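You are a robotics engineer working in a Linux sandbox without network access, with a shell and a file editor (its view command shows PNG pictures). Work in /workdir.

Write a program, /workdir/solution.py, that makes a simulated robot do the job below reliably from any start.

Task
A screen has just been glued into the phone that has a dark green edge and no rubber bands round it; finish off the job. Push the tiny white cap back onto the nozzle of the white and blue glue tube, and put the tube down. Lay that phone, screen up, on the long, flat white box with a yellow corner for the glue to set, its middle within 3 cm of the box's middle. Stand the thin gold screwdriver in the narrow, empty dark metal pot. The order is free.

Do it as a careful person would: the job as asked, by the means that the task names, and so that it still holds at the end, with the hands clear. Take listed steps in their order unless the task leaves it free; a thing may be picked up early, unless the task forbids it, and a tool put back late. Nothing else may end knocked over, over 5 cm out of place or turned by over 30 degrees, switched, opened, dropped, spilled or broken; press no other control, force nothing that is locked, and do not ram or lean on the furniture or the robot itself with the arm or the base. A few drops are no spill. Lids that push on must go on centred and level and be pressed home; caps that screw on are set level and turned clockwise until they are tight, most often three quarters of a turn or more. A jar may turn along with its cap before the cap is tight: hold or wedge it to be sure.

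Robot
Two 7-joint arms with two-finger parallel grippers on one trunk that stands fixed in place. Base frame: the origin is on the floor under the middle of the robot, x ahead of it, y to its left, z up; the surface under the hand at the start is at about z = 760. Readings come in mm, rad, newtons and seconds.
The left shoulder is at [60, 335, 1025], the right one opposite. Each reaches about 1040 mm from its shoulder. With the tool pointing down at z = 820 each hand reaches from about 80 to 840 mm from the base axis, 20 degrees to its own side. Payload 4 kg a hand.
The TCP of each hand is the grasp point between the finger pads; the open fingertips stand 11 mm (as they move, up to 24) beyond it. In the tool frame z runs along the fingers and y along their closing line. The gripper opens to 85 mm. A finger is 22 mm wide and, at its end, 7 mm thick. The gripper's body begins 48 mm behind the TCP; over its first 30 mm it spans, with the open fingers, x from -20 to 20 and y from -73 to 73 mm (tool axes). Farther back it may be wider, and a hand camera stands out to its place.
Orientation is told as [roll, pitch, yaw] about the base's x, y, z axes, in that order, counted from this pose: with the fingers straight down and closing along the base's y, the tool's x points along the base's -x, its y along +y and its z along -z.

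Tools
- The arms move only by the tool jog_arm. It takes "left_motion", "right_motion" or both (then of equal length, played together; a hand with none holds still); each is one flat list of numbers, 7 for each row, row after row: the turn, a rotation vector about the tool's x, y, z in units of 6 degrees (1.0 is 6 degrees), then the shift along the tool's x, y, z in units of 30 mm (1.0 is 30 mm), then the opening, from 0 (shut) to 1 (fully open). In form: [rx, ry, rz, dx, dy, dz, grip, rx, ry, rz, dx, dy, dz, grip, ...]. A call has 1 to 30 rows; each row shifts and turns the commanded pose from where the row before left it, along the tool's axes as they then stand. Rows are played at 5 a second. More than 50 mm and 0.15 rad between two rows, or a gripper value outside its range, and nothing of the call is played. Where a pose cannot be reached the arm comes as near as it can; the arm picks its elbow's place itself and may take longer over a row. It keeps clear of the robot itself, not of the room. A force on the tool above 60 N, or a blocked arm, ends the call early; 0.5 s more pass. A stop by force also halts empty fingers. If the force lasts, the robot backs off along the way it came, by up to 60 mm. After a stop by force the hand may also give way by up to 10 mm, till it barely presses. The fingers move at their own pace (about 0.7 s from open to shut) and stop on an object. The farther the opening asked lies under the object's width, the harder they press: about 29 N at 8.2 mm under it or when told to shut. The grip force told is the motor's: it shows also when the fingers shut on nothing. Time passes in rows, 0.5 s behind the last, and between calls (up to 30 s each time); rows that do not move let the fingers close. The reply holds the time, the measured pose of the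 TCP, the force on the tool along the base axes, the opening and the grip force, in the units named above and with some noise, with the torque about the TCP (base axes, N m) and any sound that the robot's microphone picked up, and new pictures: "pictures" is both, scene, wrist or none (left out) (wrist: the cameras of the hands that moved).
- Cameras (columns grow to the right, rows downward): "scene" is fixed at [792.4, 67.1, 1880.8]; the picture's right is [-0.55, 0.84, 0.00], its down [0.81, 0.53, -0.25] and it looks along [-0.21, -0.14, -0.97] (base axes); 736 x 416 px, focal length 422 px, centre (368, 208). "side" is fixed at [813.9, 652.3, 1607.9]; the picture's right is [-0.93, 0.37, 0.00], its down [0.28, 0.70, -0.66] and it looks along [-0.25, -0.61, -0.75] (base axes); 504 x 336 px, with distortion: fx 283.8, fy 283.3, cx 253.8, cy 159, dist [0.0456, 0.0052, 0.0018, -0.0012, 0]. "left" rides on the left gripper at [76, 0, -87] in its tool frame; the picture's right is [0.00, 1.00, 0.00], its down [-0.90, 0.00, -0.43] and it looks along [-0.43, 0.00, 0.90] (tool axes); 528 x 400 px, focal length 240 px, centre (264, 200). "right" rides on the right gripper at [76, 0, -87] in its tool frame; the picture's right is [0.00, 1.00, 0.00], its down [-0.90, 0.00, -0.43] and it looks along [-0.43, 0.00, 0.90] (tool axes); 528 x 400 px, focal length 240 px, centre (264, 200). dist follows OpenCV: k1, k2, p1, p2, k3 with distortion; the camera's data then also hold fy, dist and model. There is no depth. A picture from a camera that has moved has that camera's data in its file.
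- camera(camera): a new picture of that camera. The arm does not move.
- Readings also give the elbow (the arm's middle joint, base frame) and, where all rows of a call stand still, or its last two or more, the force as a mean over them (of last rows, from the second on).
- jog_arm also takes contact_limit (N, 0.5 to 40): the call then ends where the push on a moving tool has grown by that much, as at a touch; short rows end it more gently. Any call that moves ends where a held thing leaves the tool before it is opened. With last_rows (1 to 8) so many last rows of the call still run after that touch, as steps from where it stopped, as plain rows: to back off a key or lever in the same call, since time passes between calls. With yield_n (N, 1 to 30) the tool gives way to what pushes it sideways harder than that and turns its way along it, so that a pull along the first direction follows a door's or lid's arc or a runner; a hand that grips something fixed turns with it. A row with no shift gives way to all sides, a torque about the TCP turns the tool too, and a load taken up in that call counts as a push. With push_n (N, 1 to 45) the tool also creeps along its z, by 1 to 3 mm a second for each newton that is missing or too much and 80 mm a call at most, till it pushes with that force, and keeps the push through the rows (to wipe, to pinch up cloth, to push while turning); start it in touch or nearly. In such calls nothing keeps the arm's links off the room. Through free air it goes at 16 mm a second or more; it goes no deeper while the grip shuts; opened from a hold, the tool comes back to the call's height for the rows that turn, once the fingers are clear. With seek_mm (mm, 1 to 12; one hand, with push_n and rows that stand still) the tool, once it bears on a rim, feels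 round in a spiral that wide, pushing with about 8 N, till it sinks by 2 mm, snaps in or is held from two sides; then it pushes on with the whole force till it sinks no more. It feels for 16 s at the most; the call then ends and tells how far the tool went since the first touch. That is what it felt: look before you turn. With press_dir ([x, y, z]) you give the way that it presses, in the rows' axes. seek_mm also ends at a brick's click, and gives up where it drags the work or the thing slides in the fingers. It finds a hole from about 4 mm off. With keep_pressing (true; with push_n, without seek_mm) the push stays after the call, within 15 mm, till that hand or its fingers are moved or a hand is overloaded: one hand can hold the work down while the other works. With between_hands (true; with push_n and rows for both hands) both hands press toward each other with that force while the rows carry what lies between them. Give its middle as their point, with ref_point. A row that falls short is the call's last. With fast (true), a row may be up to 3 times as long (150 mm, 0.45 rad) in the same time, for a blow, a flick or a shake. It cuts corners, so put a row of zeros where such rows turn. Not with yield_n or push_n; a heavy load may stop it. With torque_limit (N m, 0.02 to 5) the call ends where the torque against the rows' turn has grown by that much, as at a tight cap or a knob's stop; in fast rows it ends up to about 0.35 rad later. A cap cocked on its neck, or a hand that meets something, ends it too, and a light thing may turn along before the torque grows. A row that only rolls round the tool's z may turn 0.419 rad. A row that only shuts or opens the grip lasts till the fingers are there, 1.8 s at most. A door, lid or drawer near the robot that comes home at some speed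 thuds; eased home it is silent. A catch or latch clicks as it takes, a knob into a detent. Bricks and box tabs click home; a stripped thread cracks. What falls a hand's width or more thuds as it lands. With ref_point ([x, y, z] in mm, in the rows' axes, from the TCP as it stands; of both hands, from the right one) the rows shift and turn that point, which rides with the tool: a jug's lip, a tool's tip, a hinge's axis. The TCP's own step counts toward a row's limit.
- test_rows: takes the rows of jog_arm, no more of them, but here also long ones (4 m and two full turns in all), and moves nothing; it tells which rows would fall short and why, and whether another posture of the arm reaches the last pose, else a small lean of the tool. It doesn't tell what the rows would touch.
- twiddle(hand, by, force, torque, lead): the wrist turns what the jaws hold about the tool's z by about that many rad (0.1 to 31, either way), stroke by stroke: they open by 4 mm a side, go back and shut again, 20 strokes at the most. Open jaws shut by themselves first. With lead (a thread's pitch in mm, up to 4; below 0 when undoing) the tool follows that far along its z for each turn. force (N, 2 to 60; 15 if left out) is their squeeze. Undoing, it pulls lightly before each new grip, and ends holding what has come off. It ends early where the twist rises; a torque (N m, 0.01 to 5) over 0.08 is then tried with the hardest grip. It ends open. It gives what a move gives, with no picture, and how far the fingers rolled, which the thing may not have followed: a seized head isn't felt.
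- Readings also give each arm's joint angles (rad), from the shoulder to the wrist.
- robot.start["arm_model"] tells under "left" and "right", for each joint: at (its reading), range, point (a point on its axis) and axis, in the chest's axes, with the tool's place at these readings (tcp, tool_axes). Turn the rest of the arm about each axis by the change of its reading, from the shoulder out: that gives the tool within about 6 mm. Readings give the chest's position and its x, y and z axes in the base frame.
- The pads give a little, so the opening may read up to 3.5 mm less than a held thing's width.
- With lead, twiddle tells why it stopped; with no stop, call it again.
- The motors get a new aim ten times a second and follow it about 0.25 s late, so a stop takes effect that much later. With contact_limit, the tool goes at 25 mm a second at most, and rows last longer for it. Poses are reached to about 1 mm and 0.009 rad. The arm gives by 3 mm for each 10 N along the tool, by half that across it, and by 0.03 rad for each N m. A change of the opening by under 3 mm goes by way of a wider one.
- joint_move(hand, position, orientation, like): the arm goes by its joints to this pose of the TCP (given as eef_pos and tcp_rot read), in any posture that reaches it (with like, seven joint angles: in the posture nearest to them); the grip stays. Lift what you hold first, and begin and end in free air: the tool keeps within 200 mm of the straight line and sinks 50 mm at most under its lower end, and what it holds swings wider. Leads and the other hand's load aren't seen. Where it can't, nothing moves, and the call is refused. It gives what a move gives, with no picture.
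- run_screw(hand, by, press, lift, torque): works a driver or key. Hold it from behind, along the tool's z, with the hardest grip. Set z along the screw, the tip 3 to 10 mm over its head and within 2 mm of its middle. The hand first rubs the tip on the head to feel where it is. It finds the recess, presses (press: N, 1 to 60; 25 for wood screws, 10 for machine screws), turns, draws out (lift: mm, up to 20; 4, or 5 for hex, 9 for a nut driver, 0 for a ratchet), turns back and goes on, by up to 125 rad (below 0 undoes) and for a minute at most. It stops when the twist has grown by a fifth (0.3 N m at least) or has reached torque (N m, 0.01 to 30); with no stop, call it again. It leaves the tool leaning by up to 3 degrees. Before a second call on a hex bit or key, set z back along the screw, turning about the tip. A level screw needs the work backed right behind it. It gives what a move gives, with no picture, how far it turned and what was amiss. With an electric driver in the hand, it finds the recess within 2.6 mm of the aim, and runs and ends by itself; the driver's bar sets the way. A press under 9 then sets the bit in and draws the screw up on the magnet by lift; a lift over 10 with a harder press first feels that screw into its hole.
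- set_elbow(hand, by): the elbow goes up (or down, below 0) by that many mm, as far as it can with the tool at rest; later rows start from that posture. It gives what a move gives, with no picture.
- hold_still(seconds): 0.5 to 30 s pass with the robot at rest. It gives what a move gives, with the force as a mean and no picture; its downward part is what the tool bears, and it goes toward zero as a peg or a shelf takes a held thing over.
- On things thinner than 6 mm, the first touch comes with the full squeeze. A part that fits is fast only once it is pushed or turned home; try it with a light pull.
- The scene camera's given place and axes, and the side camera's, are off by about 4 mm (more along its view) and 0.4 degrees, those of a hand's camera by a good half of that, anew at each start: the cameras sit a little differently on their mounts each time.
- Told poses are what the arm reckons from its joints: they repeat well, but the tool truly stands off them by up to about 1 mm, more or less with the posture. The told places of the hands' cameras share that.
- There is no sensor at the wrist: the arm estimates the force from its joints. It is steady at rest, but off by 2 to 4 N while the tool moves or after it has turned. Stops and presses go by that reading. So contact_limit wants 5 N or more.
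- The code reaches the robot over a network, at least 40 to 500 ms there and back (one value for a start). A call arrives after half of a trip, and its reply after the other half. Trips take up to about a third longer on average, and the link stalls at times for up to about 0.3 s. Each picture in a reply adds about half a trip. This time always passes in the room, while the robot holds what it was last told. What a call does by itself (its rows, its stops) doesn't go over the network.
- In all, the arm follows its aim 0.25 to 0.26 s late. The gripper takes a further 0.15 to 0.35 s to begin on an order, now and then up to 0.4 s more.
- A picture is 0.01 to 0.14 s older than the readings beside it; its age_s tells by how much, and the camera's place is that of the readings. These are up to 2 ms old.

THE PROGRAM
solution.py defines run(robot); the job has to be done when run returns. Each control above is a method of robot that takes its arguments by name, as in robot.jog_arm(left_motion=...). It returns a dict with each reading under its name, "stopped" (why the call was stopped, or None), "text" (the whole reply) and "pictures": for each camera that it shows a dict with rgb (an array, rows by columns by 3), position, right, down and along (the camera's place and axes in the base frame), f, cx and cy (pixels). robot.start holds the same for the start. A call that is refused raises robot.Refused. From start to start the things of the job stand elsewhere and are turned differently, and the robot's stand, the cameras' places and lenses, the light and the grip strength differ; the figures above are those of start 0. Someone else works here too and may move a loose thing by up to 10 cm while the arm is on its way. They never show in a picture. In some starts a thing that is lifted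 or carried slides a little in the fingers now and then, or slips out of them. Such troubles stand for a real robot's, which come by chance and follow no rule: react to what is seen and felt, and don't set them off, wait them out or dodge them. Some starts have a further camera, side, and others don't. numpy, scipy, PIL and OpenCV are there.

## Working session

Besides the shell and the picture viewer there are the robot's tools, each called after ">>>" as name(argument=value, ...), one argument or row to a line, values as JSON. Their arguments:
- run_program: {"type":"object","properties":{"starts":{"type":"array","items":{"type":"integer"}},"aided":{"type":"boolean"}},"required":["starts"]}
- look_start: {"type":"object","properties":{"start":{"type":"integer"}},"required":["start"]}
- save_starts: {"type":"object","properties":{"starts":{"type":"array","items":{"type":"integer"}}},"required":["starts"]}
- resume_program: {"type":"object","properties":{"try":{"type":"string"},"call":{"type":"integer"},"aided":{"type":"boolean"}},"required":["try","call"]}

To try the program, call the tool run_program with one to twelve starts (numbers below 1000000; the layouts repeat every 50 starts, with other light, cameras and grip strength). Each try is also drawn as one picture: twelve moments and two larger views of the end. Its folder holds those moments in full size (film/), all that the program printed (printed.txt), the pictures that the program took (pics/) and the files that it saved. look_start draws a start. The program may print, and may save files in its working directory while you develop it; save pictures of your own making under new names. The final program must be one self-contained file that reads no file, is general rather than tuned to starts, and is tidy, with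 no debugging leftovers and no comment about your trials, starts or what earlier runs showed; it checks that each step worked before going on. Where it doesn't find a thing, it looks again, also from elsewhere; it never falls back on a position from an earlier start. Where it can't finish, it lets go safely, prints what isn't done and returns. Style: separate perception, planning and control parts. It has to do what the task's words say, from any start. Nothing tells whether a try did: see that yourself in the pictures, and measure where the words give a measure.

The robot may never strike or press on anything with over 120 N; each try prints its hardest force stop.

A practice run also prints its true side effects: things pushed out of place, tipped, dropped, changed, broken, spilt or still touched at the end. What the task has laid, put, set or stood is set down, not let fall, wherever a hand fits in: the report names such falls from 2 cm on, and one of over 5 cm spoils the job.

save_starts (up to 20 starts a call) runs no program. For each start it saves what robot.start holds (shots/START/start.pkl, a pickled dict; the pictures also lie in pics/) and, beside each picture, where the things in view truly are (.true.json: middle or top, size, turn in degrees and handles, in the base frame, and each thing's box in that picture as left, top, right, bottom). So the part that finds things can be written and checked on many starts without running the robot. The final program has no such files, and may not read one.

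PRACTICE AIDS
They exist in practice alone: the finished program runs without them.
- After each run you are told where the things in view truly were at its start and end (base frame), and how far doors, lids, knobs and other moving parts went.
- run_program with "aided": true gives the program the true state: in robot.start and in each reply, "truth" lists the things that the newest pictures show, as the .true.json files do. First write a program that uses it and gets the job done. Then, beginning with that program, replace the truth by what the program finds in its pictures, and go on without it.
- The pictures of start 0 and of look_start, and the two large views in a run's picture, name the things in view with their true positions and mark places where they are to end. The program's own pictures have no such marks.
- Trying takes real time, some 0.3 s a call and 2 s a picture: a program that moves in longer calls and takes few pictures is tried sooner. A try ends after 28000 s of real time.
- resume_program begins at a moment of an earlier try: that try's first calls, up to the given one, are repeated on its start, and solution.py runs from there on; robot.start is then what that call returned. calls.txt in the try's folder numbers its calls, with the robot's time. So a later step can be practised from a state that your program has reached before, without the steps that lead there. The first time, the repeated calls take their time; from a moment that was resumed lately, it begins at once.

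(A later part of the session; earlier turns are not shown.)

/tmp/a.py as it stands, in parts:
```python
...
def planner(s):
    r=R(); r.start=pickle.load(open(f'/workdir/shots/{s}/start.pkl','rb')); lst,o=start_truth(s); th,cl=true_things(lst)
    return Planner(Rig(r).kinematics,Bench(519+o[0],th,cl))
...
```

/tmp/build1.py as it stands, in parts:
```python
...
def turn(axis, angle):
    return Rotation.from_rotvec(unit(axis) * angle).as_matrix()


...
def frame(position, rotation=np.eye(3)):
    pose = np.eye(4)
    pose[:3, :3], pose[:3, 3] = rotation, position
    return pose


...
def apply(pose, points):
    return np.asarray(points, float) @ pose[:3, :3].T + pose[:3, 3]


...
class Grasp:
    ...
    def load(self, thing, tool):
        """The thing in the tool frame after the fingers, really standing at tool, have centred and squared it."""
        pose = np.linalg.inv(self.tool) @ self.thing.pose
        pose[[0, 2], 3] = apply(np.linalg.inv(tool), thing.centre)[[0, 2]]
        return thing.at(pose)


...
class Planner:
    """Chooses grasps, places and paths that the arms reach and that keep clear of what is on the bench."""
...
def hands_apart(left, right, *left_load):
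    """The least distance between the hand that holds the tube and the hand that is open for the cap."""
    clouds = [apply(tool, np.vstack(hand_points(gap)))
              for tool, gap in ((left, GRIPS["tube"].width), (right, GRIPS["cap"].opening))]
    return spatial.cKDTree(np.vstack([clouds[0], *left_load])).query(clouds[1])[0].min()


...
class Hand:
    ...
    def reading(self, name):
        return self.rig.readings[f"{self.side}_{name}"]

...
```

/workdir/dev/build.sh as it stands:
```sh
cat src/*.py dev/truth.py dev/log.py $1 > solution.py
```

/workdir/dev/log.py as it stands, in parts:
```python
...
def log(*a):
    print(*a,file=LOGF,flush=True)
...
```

View /tmp/a.png

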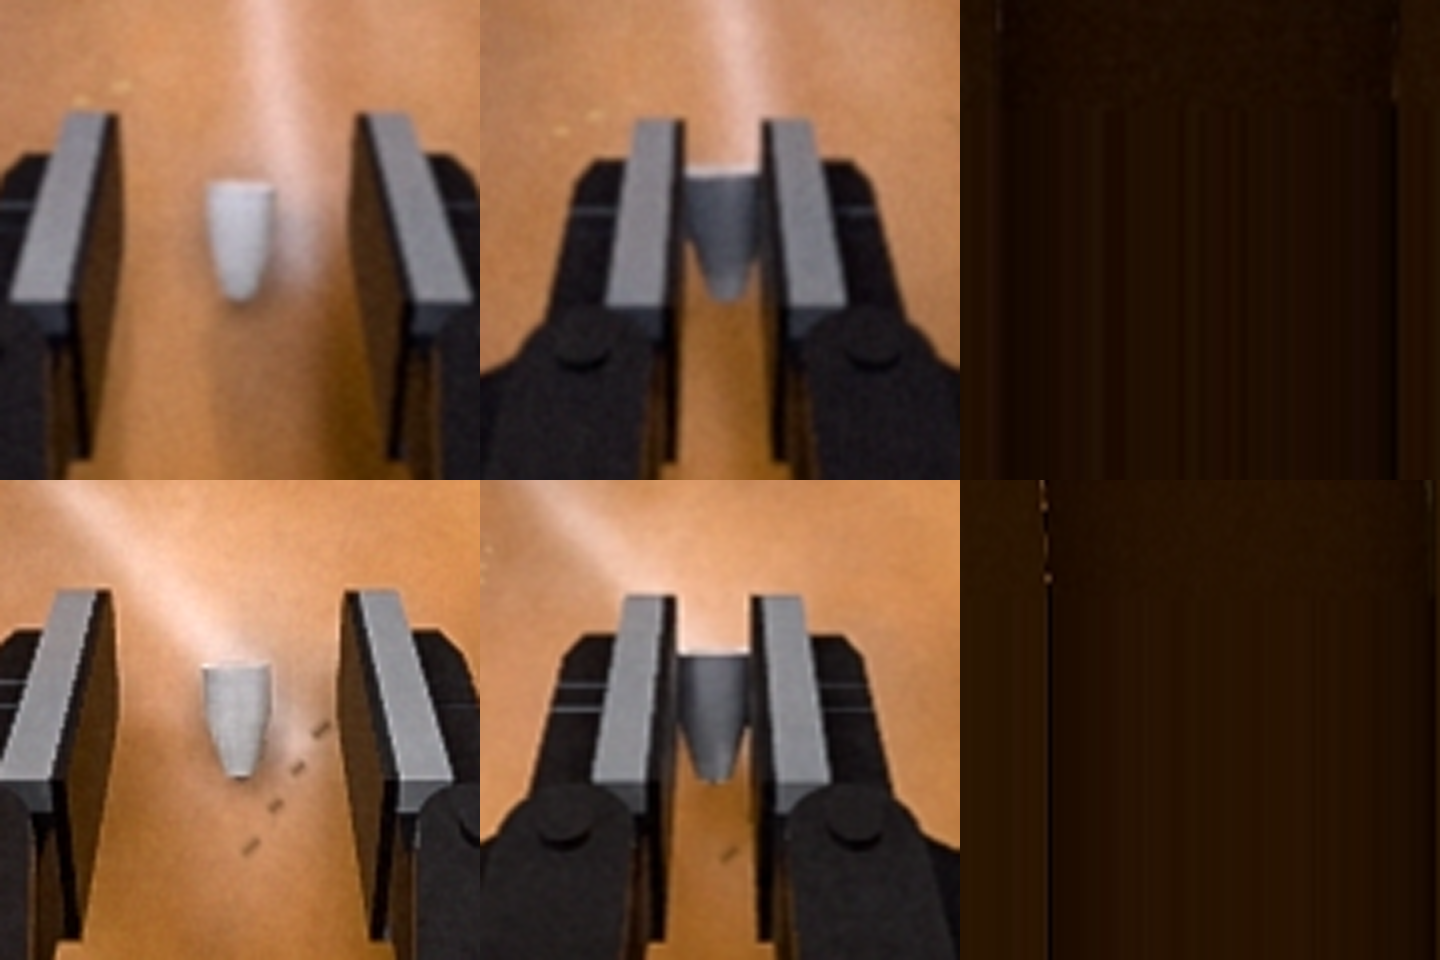

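```bash
cd /workdir; for s in 25 26 28; do grep -B7 -A6 "^HOLDS $" runs/017_start$s/log.txt | cut -c1-200 | grep -v "pic "; echo; done; grep -h "left the tool" runs/01[3-9]*/log.txt | cut -c1-150
```

```text
     . find_held cap [ 629. -250.  804.] err [-0.7  0.4  0.2] yaw -0/-0 tilt 90/1 0.39
  89 r jog_ [626.3 -85.6 888.5] gap 10.8 F [0.7, 1.6, -1.7] q [-0.5  1.2 -1.   1.4 -0.1  0.8  0.1]  [tube [-0.  1. -1.] y-4.0 t60] [cap [ 1.  1. -1.] y-90.0 t59]
     . find_held tube [627.  34. 819.] err [-0.9  0.4 -0.7] yaw -90/-94 tilt 30/60 0.38
  91 r jog_ [626.  -59.3 875. ] gap 10.8 F [0.9, 1.5, -1.5] q [-0.5  1.3 -1.   1.4 -0.1  0.7  0.1]  [tube [-2.  1. -0.] y-4.0 t60] [cap [ 2.  0. -1.] y-89.0 t59]
  93 r jog_ [625.5 -46.3 867.5] gap 10.8 F [1.2, 0.4, -2.1] q [-0.4  1.3 -1.   1.4 -0.1  0.7  0.1]  [tube [-2.  1. -0.] y-4.0 t60] [cap [ 1. -1. -1.] y-90.0 t58]
  96 r jog_ [628.6 -18.4 851.5] gap 10.8 F [2.9, -0.9, 0.4] q [-0.4  1.3 -1.   1.4 -0.1  0.6  0.1]  [tube [-2.  1.  0.] y-3.0 t60] [cap [ 2.  1. -2.] y-90.0 t58] heard: snap stopped in row 9 (right ha
HOLDS 
  97 r jog_ [626.9 -21.9 853.3] gap 10.8 F [1.6, 1.7, -1.6] q [-0.4  1.3 -1.   1.4 -0.1  0.6  0.1]  [tube [-2.  1. -0.] y-4.0 t60] [cap [ 1.  0. -1.] y-90.0 t58]
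  98 r jog_ [627.6 -19.1 851.7] gap 10.8 F [5.1, 0.4, 0.1] q [-0.4  1.3 -1.   1.4 -0.1  0.6  0.1]  [tube [-2.  1.  0.] y-3.0 t60] [cap [ 1.  1. -1.] y-90.0 t58]
HOLDS True ['snap']
  100 r jog_ [626.3 -19.1 851.4] gap 30.0 F [2.0, -0.8, -0.7] q [-0.4  1.3 -1.   1.4 -0.1  0.7  0.1]  [tube [-2.  1.  1.] y-3.0 t60]
  103 r jog_ [623.8 -81.7 889. ] gap 30.0 F [1.2, 2.6, -0.7] q [-0.5  1.2 -1.   1.4 -0.1  0.8  0.1]  [tube [-2.  1.  1.] y-3.0 t60]
  107 r jog_ [ 439.5 -430.   998.7] gap 30.0 F [2.1, 1.6, -1.2] q [-1.1  0.2 -0.9  1.9  0.2  0.9  0.1]  [tube [-2.  1.  1.] y-3.0 t60]

     . find_held cap [ 631. -200.  804.] err [-0.1 -0.2 -0.6] yaw -0/-0 tilt 90/0 0.4
  92 r jog_ [630.4 -85.7 889. ] gap 8.4 F [-1.4, -0.3, 2.3] q [-0.5  1.3 -1.1  1.3 -0.1  0.8  0.1]  [tube [ 1. -0. -0.] y-6.0 t60] [cap [0. 0. 6.] y-87.0 t60]
     . find_held tube [630.  34. 820.] err [ 0.1 -1.1  0.8] yaw -90/-96 tilt 30/60 0.33
  94 r jog_ [630.  -59.9 875.5] gap 8.4 F [-1.2, -0.8, 2.8] q [-0.5  1.3 -1.   1.4 -0.1  0.8  0.1]  [tube [ 0. -0.  1.] y-6.0 t60] [cap [0. 0. 6.] y-87.0 t60]
  96 r jog_ [630.2 -46.9 867.8] gap 8.4 F [-1.2, -1.0, 2.4] q [-0.4  1.3 -1.   1.4 -0.1  0.7  0.1]  [tube [ 0. -0.  1.] y-6.0 t60] [cap [0. 0. 5.] y-87.0 t60]
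  98 r jog_ [631.5 -24.3 853.7] gap 8.4 F [2.1, 0.0, -0.2] q [-0.4  1.3 -1.   1.3 -0.1  0.7  0.1]  [tube [0. 0. 0.] y-5.0 t61] [cap [-0. -0.  6.] y-86.0 t61] heard: snap stopped in row 8 (right hand):
HOLDS 
  100 r jog_ [630.7 -27.6 855.9] gap 7.2 F [2.3, 1.3, -1.6] q [-0.4  1.3 -1.   1.4 -0.1  0.7  0.1]  [tube [0. 1. 1.] y-5.0 t61] [cap [ 1. -0.  8.] y-86.0 t60]
  101 r jog_ [631.2 -24.7 854.4] gap 7.2 F [2.3, -2.9, 0.6] q [-0.4  1.3 -1.   1.3 -0.1  0.7  0.1]  [tube [ 0. -0.  1.] y-5.0 t61] [cap [0. 1. 8.] y-86.0 t60]
HOLDS True ['snap']
  103 r jog_ [630.2 -23.8 854.6] gap 30.0 F [0.2, -0.6, 0.2] q [-0.4  1.3 -1.   1.3 -0.1  0.7  0.1]  [tube [1. 0. 1.] y-5.0 t61]
  106 r jog_ [628.3 -81.1 889.9] gap 30.0 F [0.5, 0.4, -0.3] q [-0.5  1.2 -1.   1.4 -0.1  0.8  0.1]  [tube [1. 0. 1.] y-5.0 t61]
  110 r jog_ [ 440.6 -429.8 1001.5] gap 30.0 F [1.0, -1.1, -1.8] q [-1.1  0.2 -0.9  1.9  0.2  0.9  0.1]  [tube [1. 0. 0.] y-5.0 t61]

  335 l jog_ [730.2 231.  827.5] gap 0.0 F [5.8, 1.1, 2.2] q [-0.1  0.8 -0.4  1.8 -0.6 -0.4  0.8]  [phone [-26.  14.  42.] y-13.0 t0] stopped in row 1
  384 l jog_ [710.7 367.7 820.7] gap 36.9 F [-1.6, -0.2, 0.5] q [-0.2  1.  -0.3  0.9  0.3  1.2 -0.6]  [phone [-7. 13. 30.] y27.0 t16] stopped in row 9
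  71 r jog_ [ 730.  -200.6  823. ] gap 0.0 F [-1.7, -1.5, -0.7] q [ 0.1  1.1 -0.3  0.7  0.3  1.3 -0.3]  [tube [ 1. -0.  0.] y-7.0 t45] [cap [13. 43. 3
  376 r jog_ [681.  -46.7 898.7] gap 0.0 F [3.2, 0.5, -1.8] q [-0.2  1.3 -0.4  1.3 -1.5  1.3 -0.7]  [tube [ 1. -1.  1.] y10.0 t45] heard: thud stopped
  637 r jog_ [779.2 -27.2 814.8] gap 0.0 F [-0.2, -1.4, -0.5] q [ 0.2  1.2 -0.3  0.7  0.1  1.   0.5]  [phone [-12.  -0.  33.] y-130.0 t0] stopped in r
  1017 r jog_ [ 737.6 -171.2  877.8] gap 0.0 F [-2.8, -1.5, 1.0] q [ 0.   0.8 -0.3  1.4  0.2  0.6  0.3]  [tube [-1.  0.  1.] y-12.0 t15] heard: thud, 
  67 r jog_ [ 699.9 -171.3  844.5] gap 0.0 F [-0.6, -0.8, -0.1] q [ 0.1  1.2 -0.2  0.5  0.1  1.6 -0.6]  [tube [-1.  0. -0.] y-7.0 t45] [cap [15. 91. 4
  85 r jog_ [ 629.8 -150.   818.5] gap 0.0 F [-1.7, -0.3, 0.7] q [ 0.3  0.9 -0.   1.2  0.   1.  -0.3]  [tube [ 0.  1. -0.] y-4.0 t60] [cap [  9. -35. 
  81 r jog_ [ 633.2 -152.4  861.5] gap 0.0 F [-0.6, 3.4, 0.8] q [-0.4  1.  -0.8  1.3  0.1  0.9 -0.1]  [tube [1. 0. 0.] y-4.0 t60] [cap [13. 96. 26.] y
  210 l jog_ [691.7 -36.7 812.9] gap 0.8 F [0.9, -0.1, 0.5] q [ 0.3  1.2 -0.5  0.6  0.3  1.2  1. ]  [phone [-9. -0. 34.] y-89.0 t0] stopped in row 7 (
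  185 l jog_ [797.7 332.6 825.2] gap 0.0 F [0.2, 1.8, 1.0] q [ 0.3  1.2  0.4  0.7  0.1  1.2 -1.3]  [phone [-127.  -34.  -19.] y-97.0 t14] stopped in r
  219 l jog_ [719.8 156.5 844.2] gap 23.5 F [-0.2, 3.6, 1.4] q [ 0.2  1.1  0.2  0.8 -0.4  1.3 -1.4]  [phone [-6. -0. 70.] y-93.0 t0] stopped in row 6 
  198 l jog_ [612.    6.7 810.5] gap 0.0 F [1.7, -2.0, -1.0] q [ 0.6  1.   0.2  1.  -0.2  1.1 -2. ]  [phone [ 0. -1. 34.] y-90.0 t0] stopped in row 7 
  265 r jog_ [584.9 -72.8 881.5] gap 0.0 F [-2.5, -2.1, 3.0] q [ 0.2  1.2 -0.2  0.5 -0.3  1.9 -0.9]  [tube [-1.  0.  1.] y-5.0 t46] heard: thud stoppe
  888 l jog_ [774.4 206.2 830.2] gap 41.2 F [-2.1, 0.3, -2.0] q [-0.5  1.1 -0.8  1.5  0.1  0.1  0.9]  [phone [-48. -12.  14.] y-36.0 t0] stopped in ro
  276 r jog_ [620.1 -56.9 905.9] gap 0.0 F [-1.8, -2.1, 0.7] q [-0.6  1.6 -1.1  1.6 -0.9  0.7 -0.7]  [tube [-0.  0. -1.] y-5.0 t47] [cap [203.  98. 25
```

```bash
cd /workdir; for r in runs/01[3-7]*; do if grep -q "left the tool" $r/log.txt; then echo "== $r"; grep -B3 "left the tool" $r/log.txt | grep -v "pic \|  \. " | sed -e 's/q \[[^]]*\]//; s/F \[[^]]*\]//' | cut -c1-150; fi; done
```

```text
== runs/013_start14
  327 l jog_ [778.2 -42.3 779.3] gap 85.3   
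  330 l jog_ [778.  -42.3 779.6] gap 74.1   
  332 l jog_ [778.5 -42.2 815.3] gap 74.1    [phone [ 0.  0. -0.] y-81.0 t0]
  335 l jog_ [730.2 231.  827.5] gap 0.0    [phone [-26.  14.  42.] y-13.0 t0] stopped in row 13 (left hand): the held thing left the tool; the comman
--
  378 l jog_ [742.8 215.7 775.9] gap 85.3   
  379 l jog_ [742.9 215.6 776. ] gap 74.1   
  381 l jog_ [742.9 214.9 811.2] gap 74.1    [phone [-1. -1. -1.] y-13.0 t0]
  384 l jog_ [710.7 367.7 820.7] gap 36.9    [phone [-7. 13. 30.] y27.0 t16] stopped in row 9 (left hand): the held thing left the tool; the commanded
== runs/013_start23
  67 r jog_ [ 730.  -200.6  788.1] gap 34.0    [tube [ 1. -0.  0.] y-7.0 t45]
  69 r jog_ [ 730.  -200.6  788.2] gap 10.4    [tube [ 1. -0.  0.] y-7.0 t45]
  71 r jog_ [ 730.  -200.6  823. ] gap 0.0    [tube [ 1. -0.  0.] y-7.0 t45] [cap [13. 43. 39.] y-119.0 t93] heard: thud stopped in row 7 (right hand)
--
  373 r jog_ [681.3 -58.  909. ] gap 10.0    [tube [ 0. -1.  1.] y10.0 t45] [cap [-2. -0. -3.] y176.0 t125]
  376 r jog_ [681.  -46.7 898.7] gap 0.0    [tube [ 1. -1.  1.] y10.0 t45] heard: thud stopped in row 4 (right hand): the held thing left the tool; th
--
  633 r jog_ [779.  -26.9 779.2] gap 85.2   
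  635 r jog_ [779.2 -27.  779.6] gap 74.0   
  637 r jog_ [779.2 -27.2 814.8] gap 0.0    [phone [-12.  -0.  33.] y-130.0 t0] stopped in row 7 (right hand): the held thing left the tool; the comma
--
RECOVER the cap would not snap onto the nozzle
PUT 
  1014 r jog_ [ 597.  -173.6  873.5] gap 10.0    [tube [-1. -1.  2.] y-12.0 t15] [cap [-3.  0. -2.] y-16.0 t156]
  1017 r jog_ [ 737.6 -171.2  877.8] gap 0.0    [tube [-1.  0.  1.] y-12.0 t15] heard: thud, thud stopped in row 15 (right hand): the held thing left 
== runs/013_start27
  61 r jog_ [ 730.  -200.5  788.1] gap 34.6    [tube [-1.  0. -0.] y-7.0 t45]
  63 r jog_ [ 730.1 -200.5  788.4] gap 10.2    [tube [-1.  0. -0.] y-7.0 t45]
  65 r jog_ [ 730.3 -200.3  823.3] gap 10.2    [tube [-1.  0. -0.] y-7.0 t45] [cap [-0. -0. -0.] y-90.0 t1]
  67 r jog_ [ 699.9 -171.3  844.5] gap 0.0    [tube [-1.  0. -0.] y-7.0 t45] [cap [15. 91. 49.] y-154.0 t55] stopped in row 6 (right hand): the held t
== runs/013_start8
  81 r jog_ [ 630.  -149.9  788.5] gap 34.0    [tube [ 0.  0. -0.] y-4.0 t60]
  83 r jog_ [ 630.  -149.9  788.6] gap 10.4    [tube [ 0.  0. -0.] y-4.0 t60]
  85 r jog_ [ 629.8 -150.   818.5] gap 0.0    [tube [ 0.  1. -0.] y-4.0 t60] [cap [  9. -35.  34.] y92.0 t107] stopped in row 6 (right hand): the held
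== runs/016_start10
  77 r jog_ [ 630.1 -250.6  787.6] gap 10.8    [tube [1. 0. 0.] y-3.0 t60]
  79 r jog_ [ 631.2 -250.8  822.6] gap 10.8    [tube [1. 0. 0.] y-3.0 t60] [cap [-0.  0.  0.] y-90.0 t0]
  81 r jog_ [ 633.2 -152.4  861.5] gap 0.0    [tube [1. 0. 0.] y-4.0 t60] [cap [13. 96. 26.] y-64.0 t11] heard: thud stopped in row 9 (right hand): th
== runs/016_start12
  206 l jog_ [691.6 -36.3 777.5] gap 85.0   
  208 l jog_ [691.5 -36.4 778. ] gap 74.1   
  210 l jog_ [691.7 -36.7 812.9] gap 0.8    [phone [-9. -0. 34.] y-89.0 t0] stopped in row 7 (left hand): the held thing left the tool; the commanded 
== runs/016_start16
  179 l jog_ [684.1 200.8 777.9] gap 85.1   
  181 l jog_ [684.4 201.6 778.6] gap 74.1   
  183 l jog_ [684.1 201.2 813.7] gap 74.1    [phone [ 0. -0.  0.] y-90.0 t0]
  185 l jog_ [797.7 332.6 825.2] gap 0.0    [phone [-127.  -34.  -19.] y-97.0 t14] stopped in row 9 (left hand): the held thing left the tool; the com
== runs/017_start25
  213 l jog_ [731.6  82.6 777.5] gap 85.3   
  215 l jog_ [731.8  82.7 778.1] gap 73.9   
  217 l jog_ [732.1  83.  812.5] gap 73.1    [phone [ 3. -0.  6.] y-90.0 t1]
  219 l jog_ [719.8 156.5 844.2] gap 23.5    [phone [-6. -0. 70.] y-93.0 t0] stopped in row 6 (left hand): the held thing left the tool; the commanded
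== runs/017_start28
  194 l jog_ [611.2   6.6 775.1] gap 84.8   
  195 l jog_ [611.4   6.6 776. ] gap 74.0   
  198 l jog_ [612.    6.7 810.5] gap 0.0    [phone [ 0. -1. 34.] y-90.0 t0] stopped in row 7 (left hand): the held thing left the tool; the commanded grep: runs/014_start14/log.txt: No such file or directory
grep: runs/015_start14/log.txt: No such file or directory
```

```bash
cd /workdir; cat > dev/h2.py <<'E'
def hook(job):
    angles=iter([30,24,19,15,11,7])
    orig=Planner.cap_tool
    def cap_tool(tube,grasp,back,offset=(0,0)):
        T=orig(tube,grasp,back,(0,0)); a=next(angles)
        mouth=apply(tube.pose,[51+back,0,0])
        k=0 if job.bench.near_edge<545 else 1
        c=[]
        for s in (1,-1):
            R=turn(T[:3,k],np.radians(a*s)); c.append(frame(mouth+R@(T[:3,3]-mouth),R@T[:3,:3]))
        best=max(c,key=lambda t:hands_apart(job.hands['left'].pose,t))
        log('ANGLE',a,'axis',k,hands_apart(job.hands['left'].pose,best)); print('ANGLE',a,'axis',k)
        return best
    job.planner.cap_tool=cap_tool
    ct=job.cap_tube
    def cap_tube():
        try: ct()
        except Trouble as t: log('TROUBLE',t)
        raise ValueError('stop')
    job.cap_tube=cap_tube
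E
sh dev/build.sh dev/h2.py; for r in runs/016_start{2,6,13,17,18,19}; do echo $r $(grep -m1 -o "jog_ \[[^]]*\]" $r/log.txt); done
```

```text
runs/016_start2 jog_ [620.7 129.3 994.5]
runs/016_start6 jog_ [521.3 129.9 993.8]
runs/016_start13 jog_ [571.4 130.3 994.7]
runs/016_start17 jog_ [571. 129.1 993.2]
runs/016_start18 jog_ [569.9 129.2 993.6]
runs/016_start19 jog_ [570.2 130.2 993.8]
```

>>> run_program(
  starts=[6,13,17],
  aided=true,
)

```text
start 6: the program ran to its end; ended at 161 s after 77 calls; force stops 0; side effects: glue tube was pushed out of place; glue tube is still touched; picture: runs/020_start6/film.png
truly, at the start (base frame, mm): glue tube middle [649.0, -161.0, 768.0], turned -90.0 degrees; green phone middle [765.0, 26.0, 764.0], turned -90.0 degrees; screen box middle [668.0, 247.0, 769.0], turned 42.0 degrees; pentalobe screwdriver middle [642.0, -56.0, 764.0], turned 165.0 degrees; steel pot middle [778.0, -483.0, 795.0], turned 4.0 degrees; glue cap middle [630.0, -250.0, 769.0], turned -90.0 degrees; watch display middle [620.0, -380.0, 764.0], turned -90.0 degrees
truly, at the end (base frame, mm): glue tube middle [627.0, 34.0, 820.0], turned -5.0 degrees; green phone middle [765.0, 26.0, 764.0], turned -90.0 degrees; screen box middle [668.0, 247.0, 769.0], turned 42.0 degrees; pentalobe screwdriver middle [642.0, -56.0, 764.0], turned 165.0 degrees; steel pot middle [778.0, -483.0, 795.0], turned 4.0 degrees; glue cap middle [646.0, -192.0, 765.0], turned -5.0 degrees; watch display middle [620.0, -380.0, 764.0], turned -90.0 degrees; phone pouch middle [937.0, -370.0, 767.0], turned -87.0 degrees; solder sucker plunger middle [918.0, -434.0, 772.0], slid to -0.0 (shut 0.0, open 24.0); board brush middle [650.0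, -600.0, 766.0], turned 0.0 degrees; soldering iron cord middle [966.0, -416.0, 794.0]; air hose middle [949.0, -495.0, 780.0]; solder sucker middle [1017.0, -444.0, 772.0], turned 174.0 degrees
truly, parts that move: booster volt dial turns from 0 (shut) to 270 (open) degrees: 0 at the start, 0 to 0 on the way, 0 at the end; solder sucker plunger slides from 0 (shut) to 24 (open) mm: -0 at the start, -0 to -0 on the way, -0 at the end
ANGLE 30 axis 0
ANGLE 24 axis 0
ANGLE 19 axis 0
ANGLE 15 axis 0
CRASH ValueError('stop')

start 13: the program ran to its end; ended at 90 s after 39 calls; force stops 0; side effects: glue tube was pushed out of place; glue tube is still touched; glue tube/cap is still touched; picture: runs/020_start13/film.png
truly, at the start (base frame, mm): glue tube middle [699.0, -111.0, 768.0], turned -90.0 degrees; green phone middle [617.0, 63.0, 764.0], turned -90.0 degrees; screen box middle [831.0, 408.0, 769.0], turned -147.0 degrees; pentalobe screwdriver middle [725.0, 37.0, 764.0], turned -60.0 degrees; steel pot middle [609.0, -282.0, 795.0], turned 65.0 degrees; glue cap middle [680.0, -200.0, 769.0], turned -90.0 degrees; watch display middle [670.0, -330.0, 764.0], turned -90.0 degrees
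truly, at the end (base frame, mm): glue tube middle [679.0, 34.0, 820.0], turned -4.0 degrees; green phone middle [617.0, 63.0, 764.0], turned -90.0 degrees; screen box middle [831.0, 408.0, 769.0], turned -147.0 degrees; pentalobe screwdriver middle [725.0, 37.0, 764.0], turned -60.0 degrees; steel pot middle [609.0, -282.0, 795.0], turned 65.0 degrees; glue cap middle [679.0, -53.0, 870.0], turned -90.0 degrees; watch display middle [670.0, -330.0, 764.0], turned -90.0 degrees; phone pouch middle [987.0, -320.0, 767.0], turned -87.0 degrees; used tissue middle [1076.0, -185.0, 766.0], its own corners [[1077.0, -142.0, 765.0], [1037.0, -203.0, 760.0], [1084.0, -223.0, 773.0], [1112.0, -173.0, 777.0]], 93% lying open; solder sucker plunger middle [968.0, -384.0, 772.0], slid to -0.0 (shut 0.0, open 24.0)
truly, parts that move: booster volt dial turns from 0 (shut) to 270 (open) degrees: 0 at the start, 0 to 0 on the way, 0 at the end; solder sucker plunger slides from 0 (shut) to 24 (open) mm: -0 at the start, -0 to -0 on the way, -0 at the end
ANGLE 30 axis 1
CRASH ValueError('stop')

start 17: the program ran to its end; ended at 92 s after 39 calls; force stops 0; side effects: glue tube was pushed out of place; glue tube is still touched; glue tube/cap is still touched; picture: runs/020_start17/film.png
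truly, at the start (base frame, mm): glue tube middle [699.0, -111.0, 768.0], turned -90.0 degrees; green phone middle [769.0, 74.0, 764.0], turned -90.0 degrees; screen box middle [656.0, 321.0, 769.0], turned 43.0 degrees; pentalobe screwdriver middle [645.0, 40.0, 764.0], turned -174.0 degrees; steel pot middle [730.0, -223.0, 795.0], turned 67.0 degrees; glue cap middle [680.0, -200.0, 769.0], turned -90.0 degrees
truly, at the end (base frame, mm): glue tube middle [680.0, 34.0, 820.0], turned -4.0 degrees; green phone middle [769.0, 74.0, 764.0], turned -90.0 degrees; screen box middle [656.0, 321.0, 769.0], turned 43.0 degrees; pentalobe screwdriver middle [645.0, 40.0, 764.0], turned -174.0 degrees; steel pot middle [730.0, -223.0, 795.0], turned 67.0 degrees; glue cap middle [682.0, -52.0, 868.0], turned -60.0 degrees; watch display middle [670.0, -330.0, 764.0], turned -90.0 degrees; phone pouch middle [987.0, -320.0, 767.0], turned -87.0 degrees; used tissue middle [1076.0, -185.0, 766.0], its own corners [[1077.0, -142.0, 765.0], [1037.0, -203.0, 760.0], [1084.0, -223.0, 773.0], [1112.0, -173.0, 777.0]], 93% lying open; solder sucker plunger middle [968.0, -384.0, 772.0], slid to -0.0 (shut 0.0, open 24.0)
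truly, parts that move: solder sucker plunger slides from 0 (shut) to 24 (open) mm: -0 at the start, -0 to -0 on the way, -0 at the end
ANGLE 30 axis 1
CRASH ValueError('stop')
```

```bash
cd /workdir; for s in 6 13 17; do echo == $s; sed -n '/^ANGLE/,$p' runs/020_start$s/log.txt | grep -v "pic " | sed -e 's/q \[[^]]*\]//; s/F \[[^]]*\]//' | cut -c1-170 | head -70; done
```

```text
== 6
ANGLE 30 axis 0 35.09261649647312
  82 r jog_ [624.7 -62.  861.7] gap 10.8    [tube [-0.  0. -1.] y-4.0 t61] [cap [-1. -0.  0.] y-70.0 t88]
  83 r jog_ [624.6 -49.2 854.3] gap 10.8    [tube [-0.  0. -1.] y-4.0 t61] [cap [-1.  0.  0.] y-71.0 t88]
  86 r jog_ [627.7 -22.3 839.2] gap 10.8    [tube [-0. -0. -1.] y-3.0 t62] [cap [-1.  0.  1.] y-59.0 t89] stopped in row 9 (right hand): the force on the tool changed by 
HOLDS 
  88 r jog_ [628.1 -27.1 841.2] gap 10.8    [tube [ 0.  0. -0.] y-3.0 t62] [cap [-1.  0.  0.] y-59.0 t89]
  89 r jog_ [627.8 -22.9 838.5] gap 10.8    [tube [ 0.  0. -1.] y-3.0 t62] [cap [-1. -1.  0.] y-59.0 t89]
HOLDS False []
  92 r jog_ [623.8 -84.1 873.6] gap 10.8    [tube [-0.  0. -0.] y-3.0 t62] [cap [-1. -0.  0.] y-76.0 t88]
  93 l jog_ [626.4  26.5 842.3] gap 34.7    [tube [ 0.  0. -1.] y-4.0 t61] [cap [-1. -1.  0.] y-77.0 t88]
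  97 r jog_ [ 630.2 -250.5  820.2] gap 10.8    [tube [-0.  0. -1.] y-4.0 t61] [cap [-1. -1.  4.] y-89.0 t15]
     . find_held cap [ 631. -251.  804.] err [ 1.3 -1.5  3.4] yaw -0/-0 tilt 90/15 0.23
  101 r jog_ [624.7 -84.  887.7] gap 10.8    [tube [-0.  0. -1.] y-4.0 t61] [cap [-3. -1.  3.] y-90.0 t45]
     . find_held tube [627.  33. 819.] err [-0.2 -0.  -0.7] yaw -91/-94 tilt 30/61 0.37
ANGLE 24 axis 0 33.89155672889883
  103 r jog_ [621.9 -64.5 863.5] gap 10.8    [tube [ 0.  0. -1.] y-4.0 t61] [cap [-2. -1.  3.] y-87.0 t69]
  104 r jog_ [622.  -51.8 855.5] gap 10.8    [tube [ 0.  0. -1.] y-4.0 t61] [cap [-3. -1.  3.] y-87.0 t69]
  107 r jog_ [626.2 -25.5 840. ] gap 10.8    [tube [ 0.  0. -1.] y-3.0 t62] [cap [-3. -1.  3.] y-86.0 t69] stopped in row 9 (right hand): the force on the tool changed by
HOLDS 
  109 r jog_ [626.5 -30.  842. ] gap 10.8    [tube [ 0.  1. -0.] y-3.0 t62] [cap [-3. -1.  3.] y-86.0 t69]
  110 r jog_ [627.3 -27.1 839.4] gap 10.8    [tube [ 0.  1. -1.] y-4.0 t65] [cap [-3. -1.  3.] y-86.0 t69]
HOLDS False []
  113 r jog_ [622.  -86.1 876.3] gap 10.8    [tube [ 0.  1. -0.] y-4.0 t65] [cap [-3. -1.  3.] y-86.0 t70]
  114 l jog_ [626.3  25.7 842.2] gap 34.7    [tube [ 0.  1. -1.] y-5.0 t63] [cap [-3. -1.  3.] y-86.0 t70]
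  118 r jog_ [ 630.5 -250.6  820.4] gap 10.8    [tube [ 0.  0. -1.] y-5.0 t63] [cap [-3. -1.  3.] y-89.0 t14]
     . find_held cap [ 633. -251.  804.] err [ 3.  -0.6  3.6] yaw -0/-0 tilt 92/14 0.22
  122 r jog_ [623.6 -85.1 887.9] gap 10.8    [tube [ 0.  0. -1.] y-5.0 t63] [cap [-3. -1.  2.] y-90.0 t46]
     . find_held tube [627.  33. 819.] err [-0.4 -0.2 -1.2] yaw -91/-95 tilt 31/63 0.37
ANGLE 19 axis 0 33.67033615576118
  124 r jog_ [620.  -65.7 862.1] gap 10.8    [tube [-0.  0. -1.] y-5.0 t63] [cap [-2. -1.  2.] y-86.0 t67]
  125 r jog_ [620.4 -52.1 854.9] gap 10.8    [tube [-0.  0. -1.] y-5.0 t63] [cap [-3. -1.  3.] y-86.0 t67]
  128 r jog_ [625.5 -25.1 838.9] gap 10.8    [tube [-0.  1. -0.] y-4.0 t65] [cap [-3. -1.  3.] y-87.0 t67] stopped in row 9 (right hand): the force on the tool changed by
HOLDS 
  130 r jog_ [625.1 -29.5 841.2] gap 10.8    [tube [ 0.  0. -1.] y-4.0 t65] [cap [-3. -1.  2.] y-87.0 t67]
  131 r jog_ [626.  -25.4 838.9] gap 10.8    [tube [ 0.  1. -0.] y-4.0 t65] [cap [-3. -1.  2.] y-87.0 t67]
HOLDS False []
  134 r jog_ [619.4 -87.6 874.6] gap 10.8    [tube [ 0.  1. -1.] y-4.0 t65] [cap [-3. -1.  2.] y-86.0 t67]
  135 l jog_ [626.1  25.5 843.2] gap 34.4    [tube [0. 1. 0.] y-5.0 t64] [cap [-3. -1.  2.] y-86.0 t67]
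  136 l jog_ [626.9  26.9 841.7] gap 34.4    [tube [-0.  1. -0.] y-5.0 t64] [cap [-3. -1.  2.] y-85.0 t67]
  140 r jog_ [ 630.2 -249.3  820.8] gap 10.1    [tube [-0.  1. -0.] y-5.0 t64] [cap [-3. -0.  4.] y-88.0 t1]
     . find_held cap [ 633. -249.  803.] err [ 2.6 -0.3  4.1] yaw -0/-0 tilt 94/1 0.32
  144 r jog_ [623.1 -85.2 888.5] gap 10.1    [tube [-0.  1. -0.] y-5.0 t64] [cap [-3. -1.  4.] y-87.0 t52]
     . find_held tube [627.  34. 819.] err [-0.8  0.2 -0.1] yaw -92/-95 tilt 29/64 0.37
ANGLE 15 axis 0 32.721932472534405
  146 r jog_ [619.9 -64.4 863. ] gap 10.1    [tube [-0.  1. -0.] y-5.0 t64] [cap [-3. -1.  4.] y-82.0 t69]
  148 r jog_ [620.3 -51.8 855.6] gap 10.1    [tube [-0.  1. -0.] y-5.0 t64] [cap [-4. -0.  4.] y-82.0 t69]
  150 r jog_ [624.3 -27.4 842.3] gap 10.1    [tube [-0.  1. -1.] y-4.0 t65] [cap [-4. -0.  4.] y-82.0 t69] stopped in row 8 (right hand): the force on the tool changed by
HOLDS 
  152 r jog_ [623.6 -31.7 845. ] gap 10.1    [tube [ 0. -0. -1.] y-4.0 t65] [cap [-3.  0.  4.] y-81.0 t69]
  153 r jog_ [625.2 -28.9 842.6] gap 10.1    [tube [-1.  1. -0.] y-4.0 t65] [cap [-4. -0.  4.] y-82.0 t69]
HOLDS False []
  156 r jog_ [619.  -87.5 875.1] gap 10.1    [tube [ 0. -0. -1.] y-4.0 t65] [cap [-3. -1.  4.] y-81.0 t69]
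  157 l jog_ [626.7  26.3 842.7] gap 34.4    [tube [-0. -0. -1.] y-5.0 t64] [cap [-3.  0.  4.] y-81.0 t69]
  160 r jog_ [ 629.8 -237.6  827. ] gap 0.0    [tube [-0. -0. -1.] y-5.0 t64] [cap [ 12. -38.  49.] y-5.0 t107] heard: thud stopped in row 14 (right hand): the held thing
TROUBLE the cap is not in the fingers
Traceback (most recent call last):
  File "solution.py", line 1732, in run
    try: job.run()
         ~~~~~~~^^
  File "solution.py", line 1631, in run
    step()
    ~~~~^^
  File "solution.py", line 1753, in cap_tube
    raise ValueError('stop')
ValueError: stop

== 13
ANGLE 30 axis 1 22.64403955522219
  86 r jog_ [686.7 -65.5 876.1] gap 10.7    [tube [ 0. -0. -0.] y-4.0 t60] [cap [-1. -0. -1.] y-90.0 t63] right hand out of reach, approached as far as the arm can: row 6
  88 hold_still
  89 r jog_ [684.6 -66.6 877. ] gap 10.7    [tube [-0. -0.  0.] y-4.0 t60] [cap [-0. -1. -1.] y-90.0 t63] right hand out of reach, approached as far as the arm can: row 2
  90 hold_still
TROUBLE the right arm was held up
Traceback (most recent call last):
  File "solution.py", line 1732, in run
    try: job.run()
         ~~~~~~~^^
  File "solution.py", line 1631, in run
    step()
    ~~~~^^
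  File "solution.py", line 1753, in cap_tube
    raise ValueError('stop')
ValueError: stop

== 17
ANGLE 30 axis 1 22.922362289245406
  88 r jog_ [688.1 -62.8 875.4] gap 10.8    [tube [-0.  0. -1.] y-4.0 t60] [cap [ 1.  1. -2.] y-60.0 t63] right hand out of reach, approached as far as the arm can: row 6
  90 hold_still
  91 r jog_ [687.2 -65.2 876.4] gap 10.8    [tube [ 0.  0. -1.] y-4.0 t60] [cap [ 1.  1. -1.] y-60.0 t63] right hand out of reach, approached as far as the arm can: row 2
  92 hold_still
TROUBLE the right arm was held up
Traceback (most recent call last):
  File "solution.py", line 1732, in run
    try: job.run()
         ~~~~~~~^^
  File "solution.py", line 1631, in run
    step()
    ~~~~^^
  File "solution.py", line 1753, in cap_tube
    raise ValueError('stop')
ValueError: stop
```

```bash
cd /workdir; python3 - <<'E'
import pickle
keys={s:round(pickle.load(open(f'shots/{s}/start.pkl','rb'))['left_eef_pos'][0]+pickle.load(open(f'shots/{s}/start.pkl','rb'))['right_eef_pos'][1]) for s in (13,17,18,19,8,10,23,27)}
print(keys)
P={keys[13]:(8,0),keys[17]:(12,0),keys[18]:(16,0),keys[19]:(20,0),keys[8]:(0,7.8),keys[10]:(0,7.8),keys[23]:(0,7.8),keys[27]:(0,7.8)}
open('dev/h2.py','w').write('P=%r\n'%P+'''
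def hook(job):
    st=job.rig.robot.start; key=st['left_eef_pos'][0]+st['right_eef_pos'][1]
    a,light=P[min(P,key=lambda k:abs(k-key))]; print('ANGLE',a,'light',light)
    orig=Planner.cap_tool
    def cap_tool(tube,grasp,back,offset=(0,0)):
        T=orig(tube,grasp,back,(0,0))
        mouth=apply(tube.pose,[51+back,0,0])
        c=[]
        for s in (1,-1):
            R=turn(T[:3,0],np.radians(a*s)); c.append(frame(mouth+R@(T[:3,3]-mouth),R@T[:3,:3]))
        best=min(c,key=lambda t:t[2,2])
        log('ANGLE',a,hands_apart(job.hands['left'].pose,best))
        return best
    job.planner.cap_tool=cap_tool; job.CAP_SEARCH=((0,0),)
    R=job.hands['right']; so=R.set_opening
    def set_opening(g):
        so(light if g==0 else g); log('GRIP',R.reading('grip_force'))
    R.set_opening=set_opening
    ct=job.cap_tube; job.put=lambda *a,**k:None
    def cap_tube():
        try: ct()
        except Trouble as t: log('TROUBLE',t); print(t)
        raise ValueError('stop')
    job.cap_tube=cap_tube
''')
E
sh dev/build.sh dev/h2.py
```

```text
{13: 206, 17: 234, 18: 381, 19: 245, 8: 341, 10: 216, 23: 197, 27: 208}
```

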